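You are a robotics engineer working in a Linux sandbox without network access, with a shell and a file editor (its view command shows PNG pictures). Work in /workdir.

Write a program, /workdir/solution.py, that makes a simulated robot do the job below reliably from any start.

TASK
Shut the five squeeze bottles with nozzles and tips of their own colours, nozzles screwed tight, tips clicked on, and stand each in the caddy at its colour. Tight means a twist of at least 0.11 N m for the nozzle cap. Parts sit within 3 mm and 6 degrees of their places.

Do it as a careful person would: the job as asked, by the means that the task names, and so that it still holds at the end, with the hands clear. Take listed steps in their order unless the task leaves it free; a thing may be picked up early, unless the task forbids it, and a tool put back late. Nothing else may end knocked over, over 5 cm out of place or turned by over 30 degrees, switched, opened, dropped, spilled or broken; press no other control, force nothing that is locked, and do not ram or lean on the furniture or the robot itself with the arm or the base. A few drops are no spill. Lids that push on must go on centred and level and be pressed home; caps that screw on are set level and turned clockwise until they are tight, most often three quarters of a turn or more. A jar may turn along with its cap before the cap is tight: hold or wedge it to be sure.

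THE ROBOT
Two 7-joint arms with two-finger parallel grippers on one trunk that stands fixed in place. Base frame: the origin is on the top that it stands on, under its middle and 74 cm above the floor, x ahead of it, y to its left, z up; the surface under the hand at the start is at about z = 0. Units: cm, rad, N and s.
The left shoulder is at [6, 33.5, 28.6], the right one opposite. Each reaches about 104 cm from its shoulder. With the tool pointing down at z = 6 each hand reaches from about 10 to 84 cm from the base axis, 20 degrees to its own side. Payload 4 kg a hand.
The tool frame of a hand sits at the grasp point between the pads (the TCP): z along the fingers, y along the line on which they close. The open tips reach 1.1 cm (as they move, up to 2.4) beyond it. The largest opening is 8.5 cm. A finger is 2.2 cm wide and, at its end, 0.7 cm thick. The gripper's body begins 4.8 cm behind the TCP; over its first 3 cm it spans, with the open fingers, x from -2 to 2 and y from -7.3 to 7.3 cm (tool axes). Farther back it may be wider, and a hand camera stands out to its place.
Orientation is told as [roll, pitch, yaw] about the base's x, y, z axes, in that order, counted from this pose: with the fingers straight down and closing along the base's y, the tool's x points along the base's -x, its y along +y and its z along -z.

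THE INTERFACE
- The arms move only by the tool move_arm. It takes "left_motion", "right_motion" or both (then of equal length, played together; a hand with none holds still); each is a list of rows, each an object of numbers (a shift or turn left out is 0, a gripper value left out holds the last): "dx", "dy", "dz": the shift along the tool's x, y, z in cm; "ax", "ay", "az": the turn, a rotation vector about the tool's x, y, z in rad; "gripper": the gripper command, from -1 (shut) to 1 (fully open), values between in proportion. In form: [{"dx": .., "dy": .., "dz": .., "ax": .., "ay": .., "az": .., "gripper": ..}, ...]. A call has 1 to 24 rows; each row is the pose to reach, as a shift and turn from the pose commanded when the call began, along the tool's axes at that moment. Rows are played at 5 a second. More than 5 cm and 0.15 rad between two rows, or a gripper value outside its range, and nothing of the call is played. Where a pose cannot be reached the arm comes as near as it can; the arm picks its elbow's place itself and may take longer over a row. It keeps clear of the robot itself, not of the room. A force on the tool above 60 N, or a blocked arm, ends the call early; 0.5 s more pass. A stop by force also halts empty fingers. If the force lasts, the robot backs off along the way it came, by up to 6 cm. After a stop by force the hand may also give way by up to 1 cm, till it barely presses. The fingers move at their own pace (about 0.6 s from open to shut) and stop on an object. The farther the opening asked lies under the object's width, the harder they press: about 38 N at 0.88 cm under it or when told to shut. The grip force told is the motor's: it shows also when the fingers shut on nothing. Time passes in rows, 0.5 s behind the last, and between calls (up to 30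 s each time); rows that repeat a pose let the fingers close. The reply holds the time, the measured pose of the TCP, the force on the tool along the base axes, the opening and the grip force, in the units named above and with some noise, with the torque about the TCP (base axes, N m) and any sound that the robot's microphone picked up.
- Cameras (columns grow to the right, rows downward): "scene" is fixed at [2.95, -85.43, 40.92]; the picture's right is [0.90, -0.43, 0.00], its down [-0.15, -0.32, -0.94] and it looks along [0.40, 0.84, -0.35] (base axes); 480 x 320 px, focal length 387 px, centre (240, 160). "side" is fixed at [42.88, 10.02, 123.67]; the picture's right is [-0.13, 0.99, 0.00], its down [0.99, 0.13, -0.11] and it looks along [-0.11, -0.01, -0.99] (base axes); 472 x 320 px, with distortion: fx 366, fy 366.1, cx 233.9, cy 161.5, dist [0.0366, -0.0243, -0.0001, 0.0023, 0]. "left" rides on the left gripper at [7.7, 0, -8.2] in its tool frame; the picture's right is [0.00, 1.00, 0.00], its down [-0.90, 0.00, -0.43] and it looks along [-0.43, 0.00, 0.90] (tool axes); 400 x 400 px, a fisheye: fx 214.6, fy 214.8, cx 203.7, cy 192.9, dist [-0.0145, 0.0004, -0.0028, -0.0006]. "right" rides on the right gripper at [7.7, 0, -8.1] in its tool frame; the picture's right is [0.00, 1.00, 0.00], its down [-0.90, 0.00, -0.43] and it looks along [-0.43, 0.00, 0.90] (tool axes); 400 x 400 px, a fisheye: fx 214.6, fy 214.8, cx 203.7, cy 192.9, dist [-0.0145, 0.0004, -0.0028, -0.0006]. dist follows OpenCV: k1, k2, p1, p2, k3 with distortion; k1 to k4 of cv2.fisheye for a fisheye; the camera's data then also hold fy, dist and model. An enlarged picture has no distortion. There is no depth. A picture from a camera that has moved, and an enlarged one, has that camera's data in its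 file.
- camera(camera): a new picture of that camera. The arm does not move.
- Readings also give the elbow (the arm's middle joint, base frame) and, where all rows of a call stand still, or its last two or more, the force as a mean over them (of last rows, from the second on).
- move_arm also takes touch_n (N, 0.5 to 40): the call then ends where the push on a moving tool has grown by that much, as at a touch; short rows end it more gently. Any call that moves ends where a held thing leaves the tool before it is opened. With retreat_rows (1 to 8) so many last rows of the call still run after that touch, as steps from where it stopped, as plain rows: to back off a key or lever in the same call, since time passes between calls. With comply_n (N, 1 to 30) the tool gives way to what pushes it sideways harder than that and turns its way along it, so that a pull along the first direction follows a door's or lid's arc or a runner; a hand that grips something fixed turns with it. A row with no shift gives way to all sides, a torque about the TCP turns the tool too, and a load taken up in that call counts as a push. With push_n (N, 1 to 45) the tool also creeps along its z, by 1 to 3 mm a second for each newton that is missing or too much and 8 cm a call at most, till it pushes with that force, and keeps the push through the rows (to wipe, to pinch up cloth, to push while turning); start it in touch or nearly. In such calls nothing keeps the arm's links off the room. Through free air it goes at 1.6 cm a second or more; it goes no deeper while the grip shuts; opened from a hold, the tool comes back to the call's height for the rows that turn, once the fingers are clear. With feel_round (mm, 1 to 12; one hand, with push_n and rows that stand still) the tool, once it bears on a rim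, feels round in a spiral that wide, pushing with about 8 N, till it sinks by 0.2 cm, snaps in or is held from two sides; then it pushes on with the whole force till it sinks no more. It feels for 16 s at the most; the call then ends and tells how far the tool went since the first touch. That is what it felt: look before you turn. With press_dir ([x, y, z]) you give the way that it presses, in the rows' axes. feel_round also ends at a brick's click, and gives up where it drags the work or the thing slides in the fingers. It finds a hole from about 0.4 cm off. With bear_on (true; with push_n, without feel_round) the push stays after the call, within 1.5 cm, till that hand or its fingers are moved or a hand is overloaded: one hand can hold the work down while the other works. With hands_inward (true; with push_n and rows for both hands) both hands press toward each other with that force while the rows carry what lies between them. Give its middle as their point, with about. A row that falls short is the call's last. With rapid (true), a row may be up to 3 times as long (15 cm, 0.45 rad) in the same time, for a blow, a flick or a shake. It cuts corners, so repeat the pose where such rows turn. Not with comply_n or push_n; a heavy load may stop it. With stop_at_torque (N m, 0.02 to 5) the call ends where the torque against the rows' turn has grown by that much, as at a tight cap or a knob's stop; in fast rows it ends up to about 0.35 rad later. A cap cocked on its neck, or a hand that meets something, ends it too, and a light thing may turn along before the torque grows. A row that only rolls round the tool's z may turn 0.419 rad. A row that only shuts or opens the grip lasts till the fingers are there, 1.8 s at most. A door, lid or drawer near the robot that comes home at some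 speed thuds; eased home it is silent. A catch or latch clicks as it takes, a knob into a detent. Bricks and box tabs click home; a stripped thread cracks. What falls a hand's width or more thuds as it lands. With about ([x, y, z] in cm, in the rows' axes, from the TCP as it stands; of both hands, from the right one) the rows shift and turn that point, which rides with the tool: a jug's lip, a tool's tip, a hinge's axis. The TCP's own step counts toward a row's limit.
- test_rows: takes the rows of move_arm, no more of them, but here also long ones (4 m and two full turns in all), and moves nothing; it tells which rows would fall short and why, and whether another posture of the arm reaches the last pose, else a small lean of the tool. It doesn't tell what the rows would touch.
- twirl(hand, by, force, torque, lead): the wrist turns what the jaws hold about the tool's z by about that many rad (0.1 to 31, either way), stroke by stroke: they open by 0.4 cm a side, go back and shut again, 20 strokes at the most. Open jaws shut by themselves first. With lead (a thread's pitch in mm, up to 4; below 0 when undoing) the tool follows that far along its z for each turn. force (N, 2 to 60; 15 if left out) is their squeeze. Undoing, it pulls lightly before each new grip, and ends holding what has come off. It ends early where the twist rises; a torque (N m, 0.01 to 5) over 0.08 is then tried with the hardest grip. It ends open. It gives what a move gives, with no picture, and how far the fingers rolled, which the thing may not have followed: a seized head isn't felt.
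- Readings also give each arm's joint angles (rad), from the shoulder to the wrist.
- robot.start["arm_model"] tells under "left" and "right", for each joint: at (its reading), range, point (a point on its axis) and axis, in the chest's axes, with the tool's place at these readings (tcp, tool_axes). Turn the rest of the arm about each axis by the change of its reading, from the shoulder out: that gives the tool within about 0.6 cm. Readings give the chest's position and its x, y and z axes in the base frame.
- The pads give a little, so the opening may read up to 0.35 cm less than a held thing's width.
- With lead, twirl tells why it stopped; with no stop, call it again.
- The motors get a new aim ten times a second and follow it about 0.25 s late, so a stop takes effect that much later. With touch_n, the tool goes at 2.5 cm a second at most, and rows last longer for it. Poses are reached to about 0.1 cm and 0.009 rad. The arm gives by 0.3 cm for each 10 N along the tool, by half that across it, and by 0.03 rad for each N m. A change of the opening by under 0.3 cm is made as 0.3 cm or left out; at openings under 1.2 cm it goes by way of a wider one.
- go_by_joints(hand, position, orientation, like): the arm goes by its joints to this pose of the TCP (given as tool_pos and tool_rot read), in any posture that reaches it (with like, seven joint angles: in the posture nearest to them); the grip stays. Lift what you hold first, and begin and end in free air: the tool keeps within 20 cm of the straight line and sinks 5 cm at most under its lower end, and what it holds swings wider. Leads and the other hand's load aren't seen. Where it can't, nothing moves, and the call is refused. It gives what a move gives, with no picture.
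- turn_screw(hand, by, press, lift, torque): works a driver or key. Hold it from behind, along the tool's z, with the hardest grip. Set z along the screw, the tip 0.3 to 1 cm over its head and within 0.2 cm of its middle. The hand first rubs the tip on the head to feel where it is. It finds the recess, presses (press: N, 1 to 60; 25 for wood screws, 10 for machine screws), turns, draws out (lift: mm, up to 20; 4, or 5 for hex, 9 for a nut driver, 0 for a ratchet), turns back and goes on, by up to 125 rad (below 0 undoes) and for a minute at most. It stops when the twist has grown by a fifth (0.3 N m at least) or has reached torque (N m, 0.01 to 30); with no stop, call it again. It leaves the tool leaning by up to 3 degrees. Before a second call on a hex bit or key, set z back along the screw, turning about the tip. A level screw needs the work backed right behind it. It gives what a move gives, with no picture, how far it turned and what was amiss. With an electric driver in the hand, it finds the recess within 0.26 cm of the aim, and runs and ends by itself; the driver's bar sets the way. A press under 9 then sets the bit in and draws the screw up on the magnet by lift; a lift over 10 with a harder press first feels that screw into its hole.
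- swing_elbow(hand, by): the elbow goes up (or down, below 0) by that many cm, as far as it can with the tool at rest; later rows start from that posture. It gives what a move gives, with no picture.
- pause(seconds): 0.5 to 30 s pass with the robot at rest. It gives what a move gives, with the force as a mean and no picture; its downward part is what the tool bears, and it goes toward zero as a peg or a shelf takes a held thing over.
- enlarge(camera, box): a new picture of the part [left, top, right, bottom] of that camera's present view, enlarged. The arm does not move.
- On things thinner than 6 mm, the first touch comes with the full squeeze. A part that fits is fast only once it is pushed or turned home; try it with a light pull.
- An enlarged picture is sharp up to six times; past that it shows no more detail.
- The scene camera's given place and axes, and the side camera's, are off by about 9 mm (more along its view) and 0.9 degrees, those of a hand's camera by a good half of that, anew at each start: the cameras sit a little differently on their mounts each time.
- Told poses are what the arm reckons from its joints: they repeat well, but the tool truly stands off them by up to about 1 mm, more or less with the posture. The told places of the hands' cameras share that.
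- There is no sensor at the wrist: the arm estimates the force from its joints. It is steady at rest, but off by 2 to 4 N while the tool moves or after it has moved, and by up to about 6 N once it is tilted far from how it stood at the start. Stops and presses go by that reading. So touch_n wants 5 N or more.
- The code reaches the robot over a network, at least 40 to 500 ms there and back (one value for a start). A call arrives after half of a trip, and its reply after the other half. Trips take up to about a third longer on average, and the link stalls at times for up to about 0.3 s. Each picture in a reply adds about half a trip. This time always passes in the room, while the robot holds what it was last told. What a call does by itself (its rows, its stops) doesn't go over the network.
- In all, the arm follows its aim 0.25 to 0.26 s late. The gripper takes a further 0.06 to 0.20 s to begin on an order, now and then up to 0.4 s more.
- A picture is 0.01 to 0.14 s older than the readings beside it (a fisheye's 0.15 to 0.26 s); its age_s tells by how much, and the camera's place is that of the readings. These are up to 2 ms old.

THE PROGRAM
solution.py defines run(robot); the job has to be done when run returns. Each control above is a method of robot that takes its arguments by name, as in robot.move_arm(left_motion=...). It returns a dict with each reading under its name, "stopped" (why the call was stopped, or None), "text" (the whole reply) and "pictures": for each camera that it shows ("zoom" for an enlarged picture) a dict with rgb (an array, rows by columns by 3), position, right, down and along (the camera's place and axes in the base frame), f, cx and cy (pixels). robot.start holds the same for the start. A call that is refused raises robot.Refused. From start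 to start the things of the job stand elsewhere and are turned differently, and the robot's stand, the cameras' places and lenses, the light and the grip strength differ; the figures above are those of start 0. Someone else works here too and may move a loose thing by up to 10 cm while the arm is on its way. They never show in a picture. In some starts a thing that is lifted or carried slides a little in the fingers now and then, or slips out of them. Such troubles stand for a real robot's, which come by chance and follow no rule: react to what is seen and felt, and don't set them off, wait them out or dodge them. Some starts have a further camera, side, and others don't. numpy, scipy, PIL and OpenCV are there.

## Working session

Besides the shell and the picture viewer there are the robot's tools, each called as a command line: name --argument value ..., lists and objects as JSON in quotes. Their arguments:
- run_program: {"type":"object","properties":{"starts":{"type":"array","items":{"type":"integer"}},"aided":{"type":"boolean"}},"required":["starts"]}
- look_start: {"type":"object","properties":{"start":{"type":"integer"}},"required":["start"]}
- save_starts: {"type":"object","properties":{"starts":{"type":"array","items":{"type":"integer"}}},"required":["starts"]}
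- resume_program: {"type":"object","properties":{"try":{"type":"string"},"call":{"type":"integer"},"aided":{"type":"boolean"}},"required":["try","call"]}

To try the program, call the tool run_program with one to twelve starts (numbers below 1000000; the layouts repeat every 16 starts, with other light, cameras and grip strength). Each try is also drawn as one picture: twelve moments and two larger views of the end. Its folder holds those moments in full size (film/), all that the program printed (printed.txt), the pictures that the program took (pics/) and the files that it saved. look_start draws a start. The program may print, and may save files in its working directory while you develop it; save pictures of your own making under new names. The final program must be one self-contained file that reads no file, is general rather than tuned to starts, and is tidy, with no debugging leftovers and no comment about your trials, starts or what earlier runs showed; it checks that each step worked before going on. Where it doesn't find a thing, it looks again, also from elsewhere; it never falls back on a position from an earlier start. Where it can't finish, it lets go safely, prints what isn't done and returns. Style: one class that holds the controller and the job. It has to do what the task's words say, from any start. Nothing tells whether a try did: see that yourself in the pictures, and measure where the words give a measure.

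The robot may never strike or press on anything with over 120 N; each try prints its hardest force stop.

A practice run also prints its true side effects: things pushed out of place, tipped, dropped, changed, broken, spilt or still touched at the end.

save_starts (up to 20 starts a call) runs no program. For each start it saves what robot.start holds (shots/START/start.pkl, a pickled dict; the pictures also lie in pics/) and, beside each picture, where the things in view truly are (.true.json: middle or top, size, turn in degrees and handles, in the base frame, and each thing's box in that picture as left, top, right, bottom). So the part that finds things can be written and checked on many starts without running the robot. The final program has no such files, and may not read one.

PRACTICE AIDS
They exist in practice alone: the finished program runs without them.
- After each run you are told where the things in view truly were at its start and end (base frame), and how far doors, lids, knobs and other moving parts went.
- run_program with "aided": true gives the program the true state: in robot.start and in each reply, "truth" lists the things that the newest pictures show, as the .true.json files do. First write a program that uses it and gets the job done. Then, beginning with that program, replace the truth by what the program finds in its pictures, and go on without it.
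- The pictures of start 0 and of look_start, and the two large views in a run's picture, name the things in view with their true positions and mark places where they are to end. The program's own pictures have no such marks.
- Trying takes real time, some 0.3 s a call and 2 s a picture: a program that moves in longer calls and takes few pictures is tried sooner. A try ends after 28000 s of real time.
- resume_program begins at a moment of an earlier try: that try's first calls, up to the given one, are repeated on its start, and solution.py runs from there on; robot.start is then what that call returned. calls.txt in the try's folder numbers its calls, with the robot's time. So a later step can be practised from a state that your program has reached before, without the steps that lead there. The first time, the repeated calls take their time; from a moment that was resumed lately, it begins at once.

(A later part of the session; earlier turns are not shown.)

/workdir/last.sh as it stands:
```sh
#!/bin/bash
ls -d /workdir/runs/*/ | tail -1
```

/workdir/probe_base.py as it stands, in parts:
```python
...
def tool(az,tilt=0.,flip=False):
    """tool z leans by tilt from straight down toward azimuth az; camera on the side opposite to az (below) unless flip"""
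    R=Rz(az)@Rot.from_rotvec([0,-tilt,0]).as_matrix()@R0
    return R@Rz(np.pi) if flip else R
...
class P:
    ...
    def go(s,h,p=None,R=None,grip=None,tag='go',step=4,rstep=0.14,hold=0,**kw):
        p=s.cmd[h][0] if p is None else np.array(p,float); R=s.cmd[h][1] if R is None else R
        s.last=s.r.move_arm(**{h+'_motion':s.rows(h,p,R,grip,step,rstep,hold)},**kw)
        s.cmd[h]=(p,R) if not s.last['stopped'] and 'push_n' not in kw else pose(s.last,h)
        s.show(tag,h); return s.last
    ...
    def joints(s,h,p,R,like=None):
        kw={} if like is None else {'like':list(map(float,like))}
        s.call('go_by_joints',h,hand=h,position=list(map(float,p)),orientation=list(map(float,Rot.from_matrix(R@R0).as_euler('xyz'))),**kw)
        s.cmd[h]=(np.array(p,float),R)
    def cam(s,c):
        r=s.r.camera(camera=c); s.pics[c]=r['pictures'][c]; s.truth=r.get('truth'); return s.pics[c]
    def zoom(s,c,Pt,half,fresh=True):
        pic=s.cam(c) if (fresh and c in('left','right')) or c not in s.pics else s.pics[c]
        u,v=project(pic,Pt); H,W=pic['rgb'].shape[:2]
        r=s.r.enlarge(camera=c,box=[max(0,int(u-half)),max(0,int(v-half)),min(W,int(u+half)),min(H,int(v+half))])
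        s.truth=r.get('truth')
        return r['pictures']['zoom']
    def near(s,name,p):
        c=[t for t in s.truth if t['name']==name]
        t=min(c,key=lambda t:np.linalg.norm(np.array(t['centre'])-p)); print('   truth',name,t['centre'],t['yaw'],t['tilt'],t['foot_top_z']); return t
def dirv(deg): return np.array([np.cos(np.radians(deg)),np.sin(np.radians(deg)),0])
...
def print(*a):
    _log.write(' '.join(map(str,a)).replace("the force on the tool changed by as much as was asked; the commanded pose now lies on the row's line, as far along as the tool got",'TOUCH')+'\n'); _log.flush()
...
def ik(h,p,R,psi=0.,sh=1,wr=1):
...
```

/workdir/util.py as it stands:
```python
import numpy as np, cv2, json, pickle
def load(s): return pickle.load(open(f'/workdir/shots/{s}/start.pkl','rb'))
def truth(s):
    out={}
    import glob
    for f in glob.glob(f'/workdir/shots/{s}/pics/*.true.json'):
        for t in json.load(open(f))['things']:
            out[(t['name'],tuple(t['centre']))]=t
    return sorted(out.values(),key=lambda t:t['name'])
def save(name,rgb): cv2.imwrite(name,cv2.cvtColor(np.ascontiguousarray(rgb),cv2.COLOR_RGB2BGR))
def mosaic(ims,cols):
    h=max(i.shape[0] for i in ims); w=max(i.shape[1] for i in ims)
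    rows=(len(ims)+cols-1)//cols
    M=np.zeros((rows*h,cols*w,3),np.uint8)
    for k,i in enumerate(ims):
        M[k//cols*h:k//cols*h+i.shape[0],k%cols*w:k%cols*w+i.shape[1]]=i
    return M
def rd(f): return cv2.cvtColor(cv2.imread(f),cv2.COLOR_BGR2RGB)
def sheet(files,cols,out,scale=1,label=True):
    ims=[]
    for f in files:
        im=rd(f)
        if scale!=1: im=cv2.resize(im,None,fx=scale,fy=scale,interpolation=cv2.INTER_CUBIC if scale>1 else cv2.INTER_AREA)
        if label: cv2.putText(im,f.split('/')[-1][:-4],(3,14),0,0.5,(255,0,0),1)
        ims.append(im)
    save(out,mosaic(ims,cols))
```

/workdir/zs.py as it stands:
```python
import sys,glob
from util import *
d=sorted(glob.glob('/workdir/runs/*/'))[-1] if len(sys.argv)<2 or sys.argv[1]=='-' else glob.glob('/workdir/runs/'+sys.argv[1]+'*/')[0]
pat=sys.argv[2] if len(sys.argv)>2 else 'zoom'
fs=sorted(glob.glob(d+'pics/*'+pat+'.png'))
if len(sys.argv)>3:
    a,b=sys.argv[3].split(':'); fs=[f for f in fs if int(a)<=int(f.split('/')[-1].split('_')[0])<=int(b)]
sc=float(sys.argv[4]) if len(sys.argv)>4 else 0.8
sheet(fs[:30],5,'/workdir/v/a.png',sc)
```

resume_program --try "runs/009_start0" --call 134 --aided true

```text
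start 0: the program ran to its end; ended at 340 s after 12 calls; force stops 0; side effects: sq purple is still touched; sq purple tip is still touched; picture: runs/011_start0/film.png
truly, at the start (base frame, cm): bottle caddy middle [37.5, 9.9, 2.1], turned -85.0 degrees; squeeze bottle middle [40.8, 45.3, 6.4], turned 97.0 degrees; squeeze bottle middle [19.3, 63.0, 2.1], turned 59.0 degrees; squeeze bottle middle [40.6, 37.6, 6.4], turned 74.0 degrees; squeeze bottle middle [18.9, 24.1, 5.5], turned 79.0 degrees; squeeze bottle middle [29.8, 40.0, 6.4], turned -105.0 degrees; nozzle cap middle [45.6, -21.9, 2.3], turned 100.0 degrees; tip cap middle [42.0, -6.7, 0.6], turned 109.0 degrees; nozzle cap middle [35.1, -41.2, 1.4], turned -33.0 degrees; tip cap middle [46.5, 0.3, 0.7], turned -171.0 degrees; nozzle cap middle [39.8, -15.9, 2.3], turned 134.0 degrees; tip cap middle [25.8, -41.2, 0.7], turned -6.0 degrees; nozzle cap middle [43.5, -38.1, 1.4], turned -82.0 degrees; tip cap middle [56.4, -15.7, 0.7], turned -36.0 degrees; nozzle cap middle [27.9, 4.2, 1.4], turned -110.0 degrees; tip cap middle [56.0, -24.0, 0.7], turned 5.0 degrees
truly, at the end (base frame, cm): bottle caddy middle [37.5, 9.9, 2.1], turned -85.0 degrees; squeeze bottle middle [40.8, 45.3, 6.4], turned 97.0 degrees; squeeze bottle middle [19.3, 63.0, 2.1], turned 59.0 degrees; squeeze bottle middle [40.6, 37.6, 6.4], turned 74.0 degrees; squeeze bottle middle [18.9, 24.1, 5.5], turned 79.0 degrees; squeeze bottle middle [34.0, -1.9, 10.5], turned 155.0 degrees; nozzle cap middle [46.0, -21.9, 2.3], turned 10.0 degrees; tip cap middle [42.0, -6.7, 0.6], turned 109.0 degrees; nozzle cap middle [35.1, -41.2, 1.4], turned -33.0 degrees; tip cap middle [46.5, 0.3, 0.7], turned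 -171.0 degrees; nozzle cap middle [39.6, -16.2, 2.3], turned -137.0 degrees; tip cap middle [25.8, -41.2, 0.7], turned -6.0 degrees; nozzle cap middle [43.5, -38.1, 1.4], turned -82.0 degrees; tip cap middle [56.4, -15.7, 0.7], turned -36.0 degrees; nozzle cap middle [33.4, -3.6, 16.4], turned -151.0 degrees; tip cap middle [33.3, -4.1, 18.1], turned -77.0 degrees
```

```bash
cd /workdir; cat $(./last.sh)log.txt | cut -c1-360
```

```text
push 10 t=321.8 r p=[33.43, -5.82, 31.77] F=[2.3, 0.4, 9.7] M=[0.21, 0.09, 0.19] w=1.28 g=38.0 
     ('squ', [33.0, -3.9, 23.2], 153.0, 0) ('noz', [33.0, -3.9, 29.4], -152.0, 0) ('tip', [32.9, -3.9, 31.2], -75.0, 0)
       [0.3, 4.4, -5.6] [33.1, -3.64, 21.34]
clock: 321.8
left_tool_pos: [33.1, -3.64, 21.34]
left_tool_rot: [-0.974, 1.565, 0.337]
left_force: [0.3, 4.4, -5.6]
left_mean force: [0.16, 3.88, -4.0]
left_moment: [-0.09, -0.24, 0.27]
left_gripper_w 28
right_grasp_force: 38.0
right_joint angles: [-0.213, 0.682, -0.183, 2.162, -1.222, 1.571, 2.819]
right_elbow: [31.71, -39.09, 61.3]
right joints allow a turn about the tool's z of: [5.934, -0.175]
chest position: [-0.01, -0.0, 28.58]
chest axes: [[1.0, 0.0, 0.0], [0.0, 1.0, 0.0], [0.0, 0.0, 1.0]]
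push 15 t=324.1 r p=[33.43, -5.82, 31.61] F=[0.9, -0.9, 14.5] M=[0.15, 0.05, -0.13] w=1.28 g=38.0 
     ('squ', [33.0, -3.9, 23.0], 153.0, 1) ('noz', [33.0, -3.9, 29.2], -152.0, 1) ('tip', [32.9, -4.0, 31.1], -75.0, 0)
       [0.4, 3.8, -8.4] [33.1, -3.65, 21.19]
push 20 t=326.4 r p=[33.47, -5.89, 30.79] F=[1.8, -2.0, 14.2] M=[0.22, 0.11, 0.14] w=1.28 g=37.4 
     ('squ', [33.1, -3.8, 22.2], 153.0, 2) ('noz', [33.0, -4.0, 28.4], -152.0, 2) ('tip', [33.0, -4.0, 30.2], -75.0, 0)
       [1.3, 7.0, -8.7] [33.16, -3.6, 20.37]
push 25 t=328.8 r p=[33.46, -6.02, 29.22] F=[0.9, -3.6, 15.9] M=[0.01, 0.15, -0.02] w=1.28 g=38.0 
     ('squ', [33.2, -3.8, 20.7], 154.0, 3) ('noz', [33.0, -4.1, 26.8], -152.0, 3) ('tip', [32.9, -4.1, 28.7], -75.0, 1)
       [0.7, 8.9, -9.4] [33.28, -3.45, 18.87]
push 30 t=331.1 r p=[33.5, -6.02, 27.53] F=[1.1, -1.9, 5.8] M=[-0.09, 0.12, -0.13] w=1.28 g=38.1 {'stopped': 'stopped in row 8 (left hand): the arm was blocked; the commanded pose is now the measured one', 'stops so far': 1}
     ('squ', [33.3, -3.7, 19.0], 154.0, 4) ('noz', [33.1, -4.1, 25.1], -151.0, 4) ('tip', [33.0, -4.1, 27.0], -75.0, 1)
       [0.5, 3.6, 0.9] [33.38, -3.4, 17.18]
push 35 t=333.9 r p=[33.55, -6.08, 24.65] F=[0.9, -4.3, 16.0] M=[0.18, -0.05, -0.22] w=1.28 g=37.9 {'stops so far': 1}
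     ('squ', [33.5, -3.2, 16.2], 155.0, 8) ('noz', [33.1, -4.0, 22.3], -151.0, 8) ('tip', [33.0, -4.2, 24.2], -75.0, 3)
       [-0.5, 7.6, -10.0] [33.63, -2.79, 14.46]
push 40 t=336.0 r p=[33.65, -6.1, 22.64] F=[1.4, 0.4, 4.3] M=[-0.12, -0.03, -0.08] w=1.28 g=37.8 {'stopped': 'stopped in row 6 (left hand): the arm was blocked; the commanded pose is now the measured one', 'stops so far': 2}
     ('squ', [33.7, -2.9, 14.2], 155.0, 10) ('noz', [33.3, -3.9, 20.3], -151.0, 10) ('tip', [33.1, -4.2, 22.2], -76.0, 6)
       [-1.0, 3.2, -0.3] [33.84, -2.37, 12.54]
push 45 t=338.9 r p=[33.74, -5.99, 18.51] F=[4.6, -3.4, 13.5] M=[0.32, -0.11, -0.19] w=1.28 g=37.7 {'stops so far': 2}
     ('squ', [34.0, -1.9, 10.4], 156.0, 17) ('noz', [33.4, -3.6, 16.3], -151.0, 17) ('tip', [33.2, -4.1, 18.1], -77.0, 13)
       [-2.3, 7.4, -9.3] [34.19, -1.24, 8.81]
```

```bash
cd /workdir; cat probe_base.py > solution.py; cat >> solution.py <<'E'
def run(robot):
    s=P(robot); foot=np.array([33,-3.9,23.35-5.5])
    p,R=s.cmd['right']
    s.go('right',grip=4,hold=2); s.tr(foot)
    s.go('right',p-7*R[:,2]+2*Z)
    Rv=tool(np.radians(105))
    g=foot+12.4*Z
    s.joints('right',g+10*Z,Rv,ik('right',g+10*Z,Rv)); s.q('right')
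    s.go('right',g,hold=1,grip=5); s.go('right',grip=0,hold=1); s.tr(foot)
    s.go('left',grip=8.5,hold=1); p,R=s.cmd['left']; s.go('left',p-10*R[:,2]); s.tr(foot)
    S=np.array([25,-1,0.])
    s.go('right',S+20*Z); s.go('right',S+13*Z); s.go('right',S+12*Z,touch_n=7,step=0.2); s.tr(S)
    s.go('right',grip=5,hold=1); s.tr(S)
    s.go('right',S+22*Z); s.go('right',grip=0,hold=1)
    s.zoom('left',S+13.5*Z,40)
    s.go('right',S+17.6*Z,hold=1)
    s.go('right',S+16*Z,touch_n=7,step=0.15); s.tr(S)
    for F in (10,14,18,22,26,30,35,40,45):
        r=s.go('right',hold=7,tag=f'push {F}',push_n=F); s.tr(S)
    s.zoom('left',S+13.5*Z,40)
    s.go('right',S+22*Z); s.tr(S)
    s.zoom('left',S+13.5*Z,40)
E
```

```text
(no output)
```

resume_program --try "runs/009_start0" --call 134 --aided true

```text
start 0: the program ran to its end; ended at 382 s after 31 calls; force stops 0; side effects: none; picture: runs/012_start0/film.png
truly, at the start (base frame, cm): bottle caddy middle [37.5, 9.9, 2.1], turned -85.0 degrees; squeeze bottle middle [40.8, 45.3, 6.4], turned 97.0 degrees; squeeze bottle middle [19.3, 63.0, 2.1], turned 59.0 degrees; squeeze bottle middle [40.6, 37.6, 6.4], turned 74.0 degrees; squeeze bottle middle [18.9, 24.1, 5.5], turned 79.0 degrees; squeeze bottle middle [29.8, 40.0, 6.4], turned -105.0 degrees; nozzle cap middle [45.6, -21.9, 2.3], turned 100.0 degrees; tip cap middle [42.0, -6.7, 0.6], turned 109.0 degrees; nozzle cap middle [35.1, -41.2, 1.4], turned -33.0 degrees; tip cap middle [46.5, 0.3, 0.7], turned -171.0 degrees; nozzle cap middle [39.8, -15.9, 2.3], turned 134.0 degrees; tip cap middle [25.8, -41.2, 0.7], turned -6.0 degrees; nozzle cap middle [43.5, -38.1, 1.4], turned -82.0 degrees; tip cap middle [56.4, -15.7, 0.7],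 turned -36.0 degrees; nozzle cap middle [27.9, 4.2, 1.4], turned -110.0 degrees; tip cap middle [56.0, -24.0, 0.7], turned 5.0 degrees
truly, at the end (base frame, cm): bottle caddy middle [37.5, 9.9, 2.1], turned -85.0 degrees; squeeze bottle middle [40.8, 45.3, 6.4], turned 97.0 degrees; squeeze bottle middle [19.3, 63.0, 2.1], turned 59.0 degrees; squeeze bottle middle [40.6, 37.6, 6.4], turned 74.0 degrees; squeeze bottle middle [18.9, 24.1, 5.5], turned 79.0 degrees; squeeze bottle middle [25.1, -1.0, 5.5], turned 153.0 degrees; nozzle cap middle [46.0, -21.9, 2.3], turned 10.0 degrees; tip cap middle [42.0, -6.7, 0.6], turned 109.0 degrees; nozzle cap middle [35.1, -41.2, 1.4], turned -33.0 degrees; tip cap middle [46.5, 0.3, 0.7], turned -171.0 degrees; nozzle cap middle [39.6, -16.2, 2.3], turned -137.0 degrees; tip cap middle [25.8, -41.2, 0.7], turned -6.0 degrees; nozzle cap middle [43.5, -38.1, 1.4], turned -82.0 degrees; tip cap middle [56.4, -15.7, 0.7], turned -36.0 degrees; nozzle cap middle [25.1, -1.0, 11.7], turned -152.0 degrees; tip cap middle [25.1, -1.0, 13.4], turned -75.0 degrees
```

```bash
cd /workdir; cat $(./last.sh)log.txt | cut -c1-360; python3 zs.py - zoom 135:999 1
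```

```text
go t=321.2 r p=[33.46, -5.88, 31.89] F=[1.6, 0.5, -0.7] M=[0.1, 0.09, 0.18] w=4.07 g=0.1 
     ('squ', [33.0, -3.9, 23.4], 153.0, 0) ('noz', [33.0, -3.9, 29.5], -152.0, 0) ('tip', [33.0, -3.9, 31.4], -75.0, 0)
go t=322.3 r p=[35.26, -12.66, 33.89] F=[-0.5, 1.5, -1.2] M=[0.14, 0.17, -0.26] w=4.07 g=0.0 
go_by_joints t=337.2 r p=[32.97, -3.88, 40.28] F=[0.4, 0.2, -0.7] M=[0.05, 0.04, -0.07] w=4.07 g=0.1 
    q [0.838, 0.199, 0.023, 1.326, -0.003, 1.618, -2.124] [11.99, -27.21, 69.81]
go t=338.7 r p=[32.95, -3.94, 30.19] F=[0.6, 0.0, -0.1] M=[0.07, 0.1, 0.04] w=5.08 g=0.1 
go t=340.2 r p=[33.01, -3.92, 30.26] F=[1.8, 0.9, 0.0] M=[-0.04, 0.12, 0.06] w=2.73 g=37.3 
     ('squ', [33.0, -3.9, 23.4], 153.0, 0) ('noz', [33.0, -3.9, 29.5], -152.0, 0) ('tip', [33.0, -3.9, 31.4], -75.0, 0)
go t=341.8 l p=[33.08, -3.67, 21.52] F=[1.1, 3.9, 0.4] M=[0.05, -0.14, 0.23] w=8.51 g=0.1 
go t=343.1 l p=[35.67, 6.04, 21.61] F=[1.6, 3.2, -0.3] M=[-0.16, -0.38, 0.13] w=8.51 g=0.1 
     ('squ', [33.0, -3.9, 23.3], 153.0, 0) ('noz', [33.0, -3.9, 29.5], -152.0, 0) ('tip', [32.9, -3.9, 31.4], -75.0, 0)
go t=345.4 r p=[25.08, -0.97, 20.08] F=[-1.3, -0.6, 2.1] M=[0.17, -0.17, 0.1] w=2.73 g=38.0 
go t=346.6 r p=[24.97, -1.04, 13.01] F=[0.5, 1.1, -0.4] M=[-0.08, 0.16, 0.07] w=2.73 g=38.0 
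go t=348.5 r p=[25.09, -1.01, 12.38] F=[0.3, -0.3, 1.6] M=[0.06, 0.12, 0.09] w=2.73 g=37.7 {'stopped': "stopped in row 5 (right hand): TOUCH"}
     ('squ', [25.1, -1.0, 5.5], 153.0, 0) ('noz', [25.0, -1.0, 11.7], -152.0, 0) ('tip', [25.0, -1.0, 13.5], -75.0, 0)
go t=350.8 r p=[24.96, -0.96, 12.28] F=[1.3, 1.2, 0.8] M=[-0.13, 0.23, 0.07] w=4.99 g=0.0 
     ('squ', [25.1, -1.0, 5.5], 153.0, 0) ('noz', [25.1, -1.0, 11.7], -152.0, 0) ('tip', [25.1, -1.0, 13.5], -75.0, 0)
go t=352.1 r p=[24.89, -1.05, 21.98] F=[-1.3, 2.3, -1.3] M=[-0.29, -0.11, -0.04] w=5.04 g=0.0 
go t=353.6 r p=[24.87, -1.03, 21.93] F=[-1.3, 2.3, -1.3] M=[-0.3, -0.1, -0.06] w=0.0 g=30.2 
go t=355.7 r p=[24.88, -1.02, 17.54] F=[-1.1, -1.1, 0.3] M=[0.13, 0.0, 0.03] w=0.0 g=30.7 
go t=358.1 r p=[24.91, -0.97, 16.89] F=[-0.1, 0.4, 1.2] M=[-0.13, 0.12, 0.1] w=0.0 g=27.8 {'stopped': "stopped in row 8 (right hand): TOUCH"}
     ('squ', [25.1, -1.0, 5.5], 153.0, 0) ('noz', [25.1, -1.0, 11.7], -152.0, 0) ('tip', [25.1, -1.0, 13.5], -75.0, 0)
push 10 t=360.4 r p=[24.92, -0.95, 16.85] F=[-1.6, -0.2, 9.9] M=[-0.18, 0.05, 0.1] w=0.0 g=28.1 
     ('squ', [25.1, -1.0, 5.5], 153.0, 0) ('noz', [25.1, -1.0, 11.7], -152.0, 0) ('tip', [25.1, -1.0, 13.5], -75.0, 0)
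push 14 t=362.8 r p=[24.95, -0.92, 16.86] F=[-2.5, -0.8, 14.2] M=[-0.18, -0.09, 0.07] w=0.0 g=28.2 
     ('squ', [25.1, -1.0, 5.5], 153.0, 0) ('noz', [25.1, -1.0, 11.7], -152.0, 0) ('tip', [25.1, -0.9, 13.5], -75.0, 1)
push 18 t=365.1 r p=[24.98, -0.84, 16.84] F=[-3.2, -1.0, 18.1] M=[-0.2, -0.12, 0.04] w=0.0 g=28.1 
     ('squ', [25.1, -1.0, 5.5], 153.0, 0) ('noz', [25.1, -0.9, 11.7], -152.0, 1) ('tip', [25.2, -0.9, 13.5], -75.0, 1)
push 22 t=367.4 r p=[25.02, -0.79, 16.83] F=[-3.8, -1.4, 22.2] M=[-0.22, -0.14, 0.06] w=0.0 g=28.0 
     ('squ', [25.1, -0.9, 5.5], 153.0, 1) ('noz', [25.2, -0.9, 11.7], -152.0, 1) ('tip', [25.2, -0.8, 13.5], -75.0, 1)
push 26 t=369.8 r p=[25.07, -0.78, 16.75] F=[-0.1, -3.2, 25.4] M=[-0.12, 0.1, 0.06] w=0.0 g=27.7 {'heard': 'snap'}
     ('squ', [25.1, -0.9, 5.5], 153.0, 1) ('noz', [25.2, -0.8, 11.7], -152.0, 1) ('tip', [25.3, -0.8, 13.4], -75.0, 1)
push 30 t=372.1 r p=[25.07, -0.77, 16.75] F=[-0.6, -3.0, 30.2] M=[-0.22, 0.0, 0.03] w=0.0 g=28.3 
     ('squ', [25.1, -0.9, 5.5], 153.0, 1) ('noz', [25.2, -0.8, 11.7], -152.0, 1) ('tip', [25.3, -0.8, 13.4], -75.0, 1)
push 35 t=374.5 r p=[25.06, -0.74, 16.72] F=[-2.6, -4.0, 35.2] M=[-0.07, -0.02, 0.07] w=0.0 g=28.4 
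     ('squ', [25.1, -0.9, 5.5], 153.0, 1) ('noz', [25.2, -0.8, 11.7], -152.0, 1) ('tip', [25.2, -0.8, 13.4], -75.0, 2)
push 40 t=376.8 r p=[25.13, -0.63, 16.75] F=[-2.6, -3.2, 39.6] M=[-0.23, -0.05, 0.04] w=0.0 g=28.0 
     ('squ', [25.2, -0.9, 5.5], 153.0, 2) ('noz', [25.3, -0.7, 11.7], -152.0, 2) ('tip', [25.3, -0.7, 13.5], -75.0, 2)
push 45 t=379.2 r p=[25.13, -0.62, 16.75] F=[-2.9, -3.8, 45.8] M=[-0.24, -0.01, 0.09] w=0.0 g=28.0 
     ('squ', [25.2, -0.9, 5.5], 153.0, 2) ('noz', [25.3, -0.7, 11.7], -152.0, 2) ('tip', [25.3, -0.7, 13.5], -75.0, 2)
go t=381.1 r p=[24.86, -1.32, 19.81] F=[0.4, -0.5, -0.8] M=[0.19, 0.1, -0.03] w=0.0 g=30.5 
     ('squ', [25.1, -1.0, 5.5], 153.0, 0) ('noz', [25.1, -1.0, 11.7], -152.0, 0) ('tip', [25.1, -1.0, 13.4], -75.0, 0)
```

View /workdir/v/a.png

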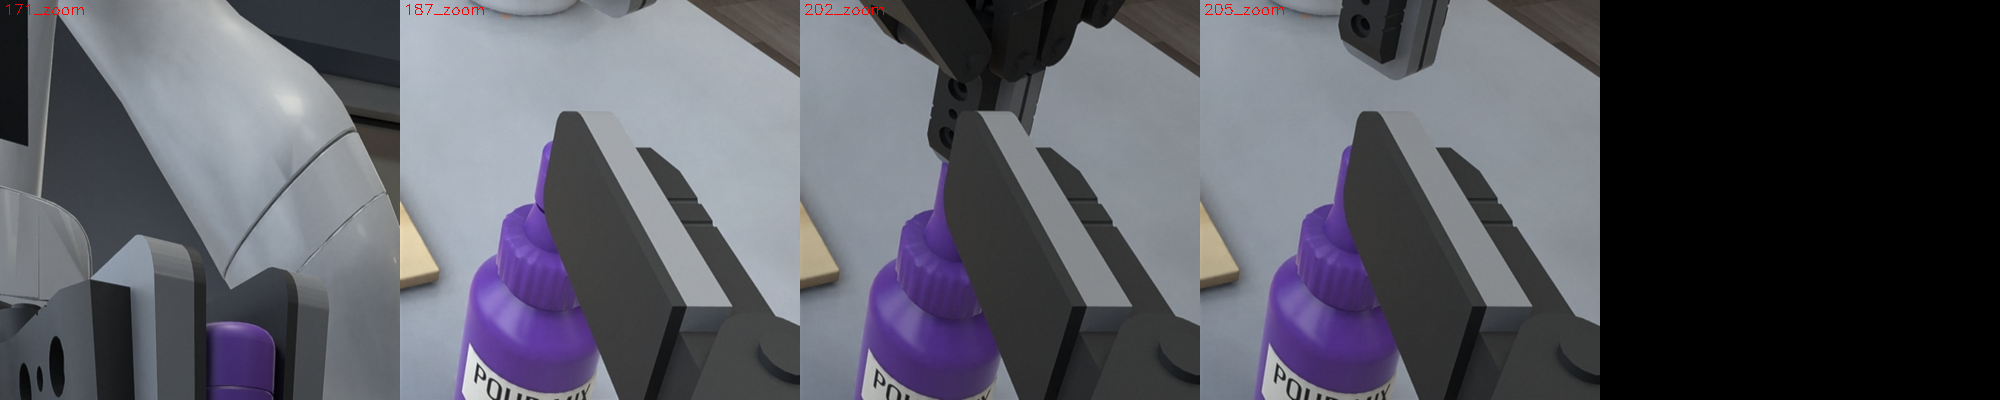

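```bash
cd /workdir; tail -1 runs/012_start0/calls.txt; python3 -c "
from util import *
for t in truth(0)[:1]: print(t)
import json
j=json.load(open('shots/0/pics/000_left.true.json')); print(j.keys()); print({k:v for k,v in j.items() if k!='things'})
for s in range(16):
    T=truth(s); print(s,[(t['size'],t['centre'],t['yaw']) for t in T if 'caddy' in t['name']], sorted({tuple(sorted(t['size'])) for t in T if 'caddy' not in t['name']}))
"; cat probe_base.py > solution.py; cat >> solution.py <<'E'
def run(robot):
    s=P(robot); C=np.array([37.5,9.9,4.2]); out=[]
    s.go('right',[30,-25,30],grip=8.5)
    def look(h,az,tilt,target,dist):
        R=tool(np.radians(az),np.radians(tilt)); al=R@np.array([-0.43,0,0.9]); p=target-dist*al-R@np.array([7.7,0,-8.2])
        s.joints(h,p,R,ik(h,p,R)); s.q(h); s.r.pause(seconds=0.5)
    look('left',0,-25,C,32)
    out.append(s.cam('left'))
    u=dirv(-85)
    for k in (-1,0,1): out.append(s.zoom('left',C+u*k*10,50,fresh=False))
    out.append(s.zoom('left',C,110,fresh=False))
    look('left',0,10,C,30)
    out.append(s.cam('left'))
    for k in (-1,0,1): out.append(s.zoom('left',C+u*k*10,50,fresh=False))
    out.append(s.zoom('left',C,110,fresh=False))
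    pickle.dump(out,open('pics.pkl','wb'))
E
```

```text
165 381.7 s enlarge
{'name': 'bottle caddy', 'centre': [37.5, 9.9, 2.1], 'size': [29.2, 8.0, 4.2], 'yaw': -85.0, 'tilt': 0, 'foot_top_z': [0.0, 4.2], 'box': [84, 83, 277, 151]}
dict_keys(['time_s', 'things'])
{'time_s': 0.0}
0 [([29.2, 8.0, 4.2], [37.5, 9.9, 2.1], -85.0)] [(1.3, 1.3, 1.9), (2.8, 2.8, 4.0), (4.2, 4.2, 11.0)]
1 [([29.2, 8.0, 4.2], [37.1, 7.6, 2.1], -95.0)] [(1.3, 1.3, 1.9), (2.8, 2.8, 4.0), (4.2, 4.2, 11.0)]
2 [([29.2, 8.0, 4.2], [35.8, 9.0, 2.1], -90.0)] [(1.3, 1.3, 1.9), (2.8, 2.8, 4.0), (4.2, 4.2, 11.0)]
3 [([29.2, 8.0, 4.2], [33.4, 18.7, 2.1], -87.0)] [(1.3, 1.3, 1.9), (2.8, 2.8, 4.0), (4.2, 4.2, 11.0)]
4 [([29.2, 8.0, 4.2], [30.7, 3.8, 2.1], 179.0)] [(1.3, 1.3, 1.9), (2.8, 2.8, 4.0), (4.2, 4.2, 11.0)]
5 [([29.2, 8.0, 4.2], [26.6, -5.1, 2.1], 5.0)] [(1.3, 1.3, 1.9), (2.8, 2.8, 4.0), (4.2, 4.2, 11.0)]
6 [([29.2, 8.0, 4.2], [32.6, 12.1, 2.1], -15.0)] [(1.3, 1.3, 1.9), (2.8, 2.8, 4.0), (4.2, 4.2, 11.0)]
7 [([29.2, 8.0, 4.2], [38.3, -1.8, 2.1], 109.0)] [(1.3, 1.3, 1.9), (2.8, 2.8, 4.0), (4.2, 4.2, 11.0)]
8 [([29.2, 8.0, 4.2], [37.7, -11.1, 2.1], 89.0)] [(1.3, 1.3, 1.9), (2.8, 2.8, 4.0), (4.2, 4.2, 11.0)]
9 [([29.2, 8.0, 4.2], [30.8, 14.0, 2.1], -90.0), ([42.0, 19.3, 26.5], [55.6, 16.5, 13.3], -90.0)] [(1.3, 1.3, 1.9), (2.8, 2.8, 4.0), (4.2, 4.2, 11.0)]
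10 [([29.2, 8.0, 4.2], [37.6, 14.5, 2.1], 82.0)] [(1.3, 1.3, 1.9), (2.8, 2.8, 4.0), (4.2, 4.2, 11.0)]
11 [([29.2, 8.0, 4.2], [32.8, 11.4, 2.1], -31.0)] [(1.3, 1.3, 1.9), (2.8, 2.8, 4.0), (4.2, 4.2, 11.0)]
12 [([29.2, 8.0, 4.2], [32.2, 11.5, 2.1], -48.0)] [(1.3, 1.3, 1.9), (2.8, 2.8, 4.0), (4.2, 4.2, 11.0)]
13 [([29.2, 8.0, 4.2], [35.8, 9.0, 2.1], -90.0)] [(1.3, 1.3, 1.9), (2.8, 2.8, 4.0), (4.2, 4.2, 11.0)]
14 [([29.2, 8.0, 4.2], [37.1, 8.1, 2.1], -85.0)] [(1.3, 1.3, 1.9), (2.8, 2.8, 4.0), (4.2, 4.2, 11.0)]
15 [([29.2, 8.0, 4.2], [31.3, -2.2, 2.1], -12.0)] [(1.3, 1.3, 1.9), (2.8, 2.8, 4.0), (4.2, 4.2, 11.0)]
```

resume_program --try "runs/012_start0" --call 165 --aided true

```text
start 0: the program ran to its end; ended at 397 s after 15 calls; force stops 0; side effects: none; picture: runs/013_start0/film.png
truly, at the start (base frame, cm): bottle caddy middle [37.5, 9.9, 2.1], turned -85.0 degrees; squeeze bottle middle [40.8, 45.3, 6.4], turned 97.0 degrees; squeeze bottle middle [19.3, 63.0, 2.1], turned 59.0 degrees; squeeze bottle middle [40.6, 37.6, 6.4], turned 74.0 degrees; squeeze bottle middle [18.9, 24.1, 5.5], turned 79.0 degrees; squeeze bottle middle [29.8, 40.0, 6.4], turned -105.0 degrees; nozzle cap middle [45.6, -21.9, 2.3], turned 100.0 degrees; tip cap middle [42.0, -6.7, 0.6], turned 109.0 degrees; nozzle cap middle [35.1, -41.2, 1.4], turned -33.0 degrees; tip cap middle [46.5, 0.3, 0.7], turned -171.0 degrees; nozzle cap middle [39.8, -15.9, 2.3], turned 134.0 degrees; tip cap middle [25.8, -41.2, 0.7], turned -6.0 degrees; nozzle cap middle [43.5, -38.1, 1.4], turned -82.0 degrees; tip cap middle [56.4, -15.7, 0.7], turned -36.0 degrees; nozzle cap middle [27.9, 4.2, 1.4], turned -110.0 degrees; tip cap middle [56.0, -24.0, 0.7], turned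 5.0 degrees
truly, at the end (base frame, cm): bottle caddy middle [37.5, 9.9, 2.1], turned -85.0 degrees; squeeze bottle middle [40.8, 45.3, 6.4], turned 97.0 degrees; squeeze bottle middle [19.3, 63.0, 2.1], turned 59.0 degrees; squeeze bottle middle [40.6, 37.6, 6.4], turned 74.0 degrees; squeeze bottle middle [18.9, 24.1, 5.5], turned 79.0 degrees; squeeze bottle middle [25.1, -1.0, 5.5], turned 153.0 degrees; nozzle cap middle [46.0, -21.9, 2.3], turned 10.0 degrees; tip cap middle [42.0, -6.7, 0.6], turned 109.0 degrees; nozzle cap middle [35.1, -41.2, 1.4], turned -33.0 degrees; tip cap middle [46.5, 0.3, 0.7], turned -171.0 degrees; nozzle cap middle [39.6, -16.2, 2.3], turned -137.0 degrees; tip cap middle [25.8, -41.2, 0.7], turned -6.0 degrees; nozzle cap middle [43.5, -38.1, 1.4], turned -82.0 degrees; tip cap middle [56.4, -15.7, 0.7], turned -36.0 degrees; nozzle cap middle [25.1, -1.0, 11.7], turned -152.0 degrees; tip cap middle [25.1, -1.0, 13.4], turned -75.0 degrees
```

```bash
cd /workdir; cat $(./last.sh)log.txt | cut -c1-260; python3 -c "
from util import *
import glob
P=pickle.load(open(sorted(glob.glob('runs/*/'))[-1]+'pics.pkl','rb'))
save('v/a.png',mosaic([p['rgb'] for p in P],5))"
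```

```text
go t=384.1 r p=[29.88, -25.04, 30.03] F=[0.2, 0.2, 0.8] M=[0.04, 0.2, -0.03] w=8.51 g=0.1 
go_by_joints t=387.9 l p=[40.76, 9.95, 25.45] F=[-0.1, 0.5, -0.1] M=[0.03, -0.16, 0.03] w=8.51 g=0.1 
    q [0.433, 0.586, -0.026, 1.311, -0.173, 1.637, 2.71] [27.41, 23.69, 63.6]
go_by_joints t=394.2 l p=[29.07, 9.89, 21.83] F=[-0.1, -0.8, 0.4] M=[0.16, 0.06, 0.03] w=8.51 g=0.0 
    q [0.84, 0.087, -0.082, 2.101, 0.197, 0.859, 2.101] [8.79, 30.71, 70.49]
```

View /workdir/v/a.png

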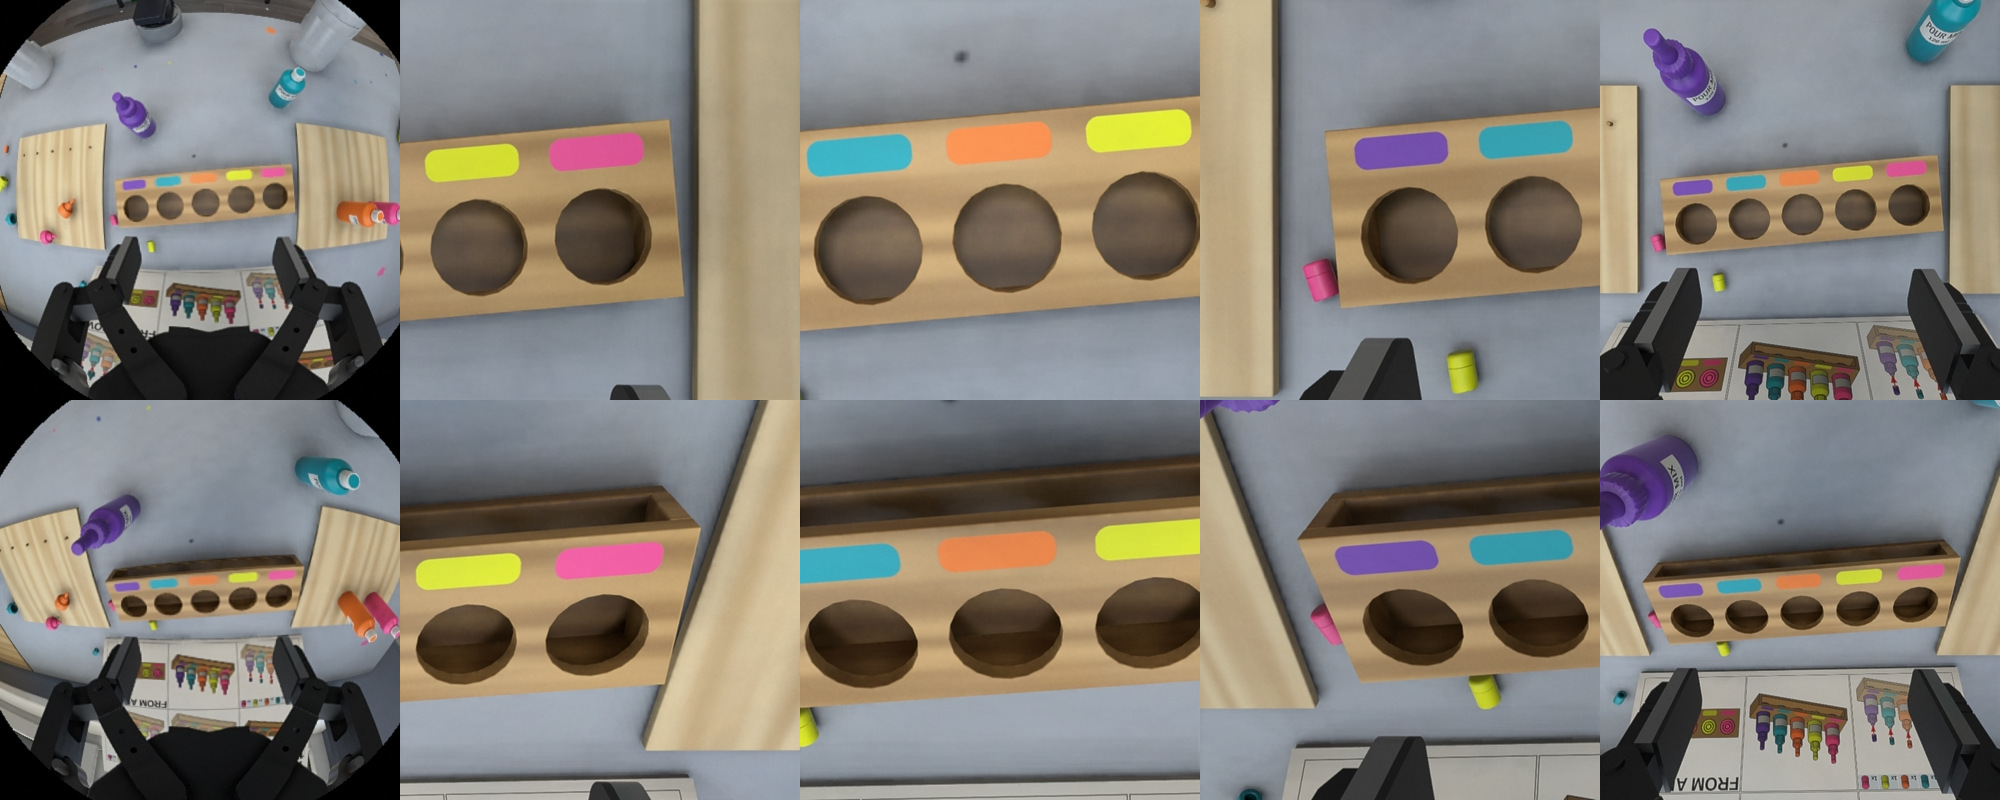

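```bash
cd /workdir; cat > t1.py <<'E'
from util import *
P=pickle.load(open('runs/013_start0/pics.pkl','rb'))
print({k:v for k,v in P[1].items() if k!='rgb'}); print({k:v for k,v in P[0].items() if k!='rgb'})
def ortho(p,z,res=0.04):
    u=np.array([np.cos(np.radians(-85)),np.sin(np.radians(-85)),0]); v=np.array([-u[1],u[0],0])
    a,b=np.meshgrid(np.arange(-17,17,res),np.arange(-6,6,res))
    X=np.array([37.5,9.9,z])+a[...,None]*u+b[...,None]*v-p['position']
    x=X@p['right'];y=X@p['down'];w=X@p['along']
    return cv2.remap(p['rgb'],(p['cx']+p['f']*x/w).astype('f4'),(p['cy']+p['f']*y/w).astype('f4'),cv2.INTER_LINEAR)
ims=[]
for i in (2,4,9):
    o=ortho(P[i],4.2); ims.append(o)
    hsv=cv2.cvtColor(o,cv2.COLOR_RGB2HSV)
    m=((hsv[...,2]<125)&(hsv[...,2]>0)&(hsv[...,0]<30)).astype('u1')
    n,l,st,c=cv2.connectedComponentsWithStats(m)
    print(i,'holes',[(np.round(c[k]*0.04-[17,6],2).tolist(),round(2*np.sqrt(st[k,4]/np.pi)*0.04,2)) for k in range(1,n) if st[k,4]>5000])
    m=((hsv[...,1]>130)&(hsv[...,2]>140)).astype('u1'); m=cv2.morphologyEx(m,cv2.MORPH_OPEN,np.ones((7,7)))
    n,l,st,c=cv2.connectedComponentsWithStats(m)
    print(i,'labels',[(np.round(c[k]*0.04-[17,6],2).tolist(),(st[k,2:4]*0.04).round(2).tolist()) for k in range(1,n) if st[k,4]>2000])
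save('v/a.png',mosaic(ims,1))
E
python3 t1.py
```

```text
{'position': array([37.17,  9.79, 36.1 ]), 'right': array([ 0.0029,  1.    , -0.0012]), 'down': array([ 1.    , -0.0029,  0.0095]), 'along': array([ 0.0095, -0.0012, -1.    ]), 'f': 734.3, 'cx': -52.7, 'cy': 223.8, 'age_s': 0.236}
{'position': array([37.17,  9.79, 36.1 ]), 'right': array([ 0.0029,  1.    , -0.0012]), 'down': array([ 1.    , -0.0029,  0.0095]), 'along': array([ 0.0095, -0.0012, -1.    ]), 'f': 214.6, 'cx': 203.7, 'cy': 192.9, 'fy': 214.8, 'dist': array([-0.0145,  0.0004, -0.0028, -0.0006]), 'model': 'fisheye', 'age_s': 0.254}
2 holes [([-5.45, 1.49], np.float64(4.18)), ([-0.03, 1.48], np.float64(4.14)), ([5.49, 1.49], np.float64(3.96))]
2 labels [([-5.48, -2.2], [4.12, 1.48]), ([-0.06, -2.22], [4.08, 1.44]), ([5.37, -2.22], [3.96, 1.32])]
4 holes [([5.39, 1.44], np.float64(4.18)), ([10.79, 1.43], np.float64(4.18)), ([-10.85, 1.47], np.float64(4.21)), ([-5.43, 1.47], np.float64(4.19)), ([-0.02, 1.45], np.float64(4.19))]
4 labels [([-5.47, -2.25], [4.24, 1.64]), ([-0.05, -2.25], [4.04, 1.48]), ([-10.87, -2.2], [3.92, 1.24]), ([5.38, -2.24], [3.76, 1.16]), ([10.82, -2.27], [3.64, 1.04])]
9 holes [([-1.15, -4.07], np.float64(8.59)), ([10.9, 1.51], np.float64(4.23)), ([-10.91, 1.57], np.float64(4.22)), ([-5.44, 1.56], np.float64(4.21)), ([0.01, 1.55], np.float64(4.22)), ([5.47, 1.53], np.float64(4.23))]
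9 labels [([-5.48, -2.15], [4.2, 1.6]), ([-0.01, -2.14], [4.08, 1.44]), ([-10.94, -2.12], [3.96, 1.24]), ([5.47, -2.16], [3.84, 1.16])]
```

```bash
cd /workdir; cat probe_base.py > solution.py; cat >> solution.py <<'E'
def run(robot):
    s=P(robot); S=np.array([25.1,-1.0,0.]); u=dirv(-85); v=dirv(5); H=np.array([37.5,9.9,0])+10.9*u+1.5*v
    s.go('left',s.cmd['left'][0]+10*dirv(80))
    R=tool(np.radians(95))
    s.go('right',S+20*Z,R,grip=5,hold=1); s.go('right',S+12.4*Z,hold=1); s.go('right',grip=0,hold=1); s.tr(S)
    s.go('right',S+19*Z); s.go('right',H+19*Z,hold=1); s.tr(H)
    s.zoom('right',H+8*Z,70); s.zoom('left',H+6*Z,50)
    for off in (0.45*u,0.3*u,-0.3*u,-0.45*u,0.45*v,0.3*v,-0.3*v,-0.45*v):
        s.go('right',H+off+17.0*Z,hold=2); s.tr(H)
        s.go('right',H+off+15.5*Z,step=0.15,touch_n=7,tag=f'off {off}'); s.tr(H)
        s.go('right',H+off+17.0*Z)
    s.go('right',H+17.0*Z,hold=2)
    s.go('right',H+12.0*Z,step=0.3,touch_n=7); s.tr(H)
    s.go('right',grip=5,hold=1); s.tr(H)
    s.go('right',H+22*Z); s.tr(H); print(s.near('bottle caddy',H))
    s.zoom('right',H+8*Z,70); s.zoom('left',H+6*Z,50)
E
```

```text
(no output)
```

resume_program --try "runs/012_start0" --call 165 --aided true

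```text
start 0: the program ran to its end; ended at 435 s after 42 calls; force stops 0; side effects: none; picture: runs/014_start0/film.png
truly, at the start (base frame, cm): bottle caddy middle [37.5, 9.9, 2.1], turned -85.0 degrees; squeeze bottle middle [40.8, 45.3, 6.4], turned 97.0 degrees; squeeze bottle middle [19.3, 63.0, 2.1], turned 59.0 degrees; squeeze bottle middle [40.6, 37.6, 6.4], turned 74.0 degrees; squeeze bottle middle [18.9, 24.1, 5.5], turned 79.0 degrees; squeeze bottle middle [29.8, 40.0, 6.4], turned -105.0 degrees; nozzle cap middle [45.6, -21.9, 2.3], turned 100.0 degrees; tip cap middle [42.0, -6.7, 0.6], turned 109.0 degrees; nozzle cap middle [35.1, -41.2, 1.4], turned -33.0 degrees; tip cap middle [46.5, 0.3, 0.7], turned -171.0 degrees; nozzle cap middle [39.8, -15.9, 2.3], turned 134.0 degrees; tip cap middle [25.8, -41.2, 0.7], turned -6.0 degrees; nozzle cap middle [43.5, -38.1, 1.4], turned -82.0 degrees; tip cap middle [56.4, -15.7, 0.7], turned -36.0 degrees; nozzle cap middle [27.9, 4.2, 1.4], turned -110.0 degrees; tip cap middle [56.0, -24.0, 0.7], turned 5.0 degrees
truly, at the end (base frame, cm): bottle caddy middle [37.6, 9.9, 2.1], turned -85.0 degrees; squeeze bottle middle [40.8, 45.3, 6.4], turned 97.0 degrees; squeeze bottle middle [19.3, 63.0, 2.1], turned 59.0 degrees; squeeze bottle middle [40.6, 37.6, 6.4], turned 74.0 degrees; squeeze bottle middle [18.9, 24.1, 5.5], turned 79.0 degrees; squeeze bottle middle [39.6, -1.2, 6.5], turned 153.0 degrees; nozzle cap middle [46.0, -21.9, 2.3], turned 10.0 degrees; tip cap middle [42.0, -6.7, 0.6], turned 109.0 degrees; nozzle cap middle [35.1, -41.2, 1.4], turned -33.0 degrees; tip cap middle [46.5, 0.3, 0.7], turned -171.0 degrees; nozzle cap middle [39.6, -16.2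, 2.3], turned -137.0 degrees; tip cap middle [25.8, -41.2, 0.7], turned -6.0 degrees; nozzle cap middle [43.5, -38.1, 1.4], turned -82.0 degrees; tip cap middle [56.4, -15.7, 0.7], turned -36.0 degrees; nozzle cap middle [39.6, -1.2, 12.7], turned -153.0 degrees; tip cap middle [39.6, -1.2, 14.4], turned -75.0 degrees
```

```bash
cd /workdir; cat $(./last.sh)log.txt | grep -v '^go.*r p' | sed "s/('noz.*//" | cut -c1-220; python3 zs.py - zoom 207:999 1
```

```text
go t=383.3 l p=[37.41, 15.87, 21.59] F=[1.8, 3.9, 1.1] M=[0.07, -0.23, 0.12] w=8.51 g=0.0 
     ('squ', [25.1, -1.0, 5.5], 153.0, 0) 
     ('squ', [39.9, -0.9, 12.1], 153.0, 0) 
     ('squ', [39.9, -1.3, 10.1], 153.0, 0) 
off [ 0.039 -0.448  0.   ] t=395.6 r p=[39.99, -1.21, 16.64] F=[0.1, 0.9, -0.8] M=[-0.14, 0.13, -0.03] w=2.75 g=38.0 {'stopped': "stopped in row 7 (right hand): TOUCH"}
     ('squ', [40.0, -1.3, 9.7], 153.0, 0) 
     ('squ', [40.0, -1.3, 10.0], 153.0, 0) 
off [ 0.026 -0.299  0.   ] t=399.9 r p=[39.96, -1.15, 16.64] F=[0.2, -0.9, -0.1] M=[0.18, 0.17, 0.09] w=2.75 g=38.0 {'stopped': "stopped in row 6 (right hand): TOUCH"}
     ('squ', [39.9, -1.2, 9.7], 153.0, 0) 
     ('squ', [39.9, -0.6, 10.0], 153.0, 0) 
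off [-0.026  0.299 -0.   ] t=404.3 r p=[39.92, -0.58, 16.63] F=[0.7, -1.4, 1.7] M=[0.27, 0.26, 0.1] w=2.75 g=38.0 {'stopped': "stopped in row 6 (right hand): TOUCH"}
     ('squ', [39.9, -0.6, 9.7], 153.0, 0) 
     ('squ', [39.9, -0.4, 10.1], 153.0, 0) 
off [-0.039  0.448 -0.   ] t=408.6 r p=[39.9, -0.35, 16.62] F=[0.2, 1.6, 0.5] M=[-0.15, 0.14, 0.08] w=2.75 g=37.9 {'stopped': "stopped in row 6 (right hand): TOUCH"}
     ('squ', [39.9, -0.4, 9.7], 153.0, 0) 
     ('squ', [40.4, -0.9, 10.1], 153.0, 0) 
off [0.448 0.039 0.   ] t=412.7 r p=[40.39, -0.79, 16.64] F=[-1.9, 1.1, 2.4] M=[-0.22, -0.12, 0.08] w=2.75 g=38.1 {'stopped': "stopped in row 5 (right hand): TOUCH"}
     ('squ', [40.4, -0.9, 9.7], 153.0, 0) 
     ('squ', [40.2, -0.9, 10.1], 153.0, 0) 
off [0.299 0.026 0.   ] t=417.0 r p=[40.21, -0.79, 16.64] F=[-0.4, 0.5, -1.9] M=[-0.17, 0.06, 0.12] w=2.75 g=37.2 {'stopped': "stopped in row 7 (right hand): TOUCH"}
     ('squ', [40.2, -0.9, 9.7], 153.0, 1) 
     ('squ', [39.6, -0.9, 10.1], 153.0, 1) 
off [-0.299 -0.026 -0.   ] t=422.0 r p=[39.68, -0.9, 15.47] F=[1.0, 0.8, -0.2] M=[-0.04, 0.19, 0.17] w=2.75 g=38.5 
     ('squ', [39.6, -1.0, 8.5], 152.0, 1) 
     ('squ', [39.5, -1.0, 10.1], 152.0, 1) 
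off [-0.448 -0.039 -0.   ] t=427.1 r p=[39.54, -0.92, 15.5] F=[0.2, 0.2, -1.3] M=[0.07, 0.04, 0.13] w=2.75 g=37.5 
     ('squ', [39.5, -1.0, 8.6], 152.0, 1) 
     ('squ', [39.8, -1.0, 9.5], 152.0, 2) 
     ('squ', [39.6, -1.2, 6.5], 153.0, 0) 
     ('squ', [39.6, -1.2, 6.5], 153.0, 0) 
   truth bottle caddy [37.5, 9.9, 2.1] -85.0 0 [0.0, 4.2]
{'name': 'bottle caddy', 'centre': [37.5, 9.9, 2.1], 'size': [29.2, 8.0, 4.2], 'yaw': -85.0, 'tilt': 0, 'foot_top_z': [0.0, 4.2]}
```

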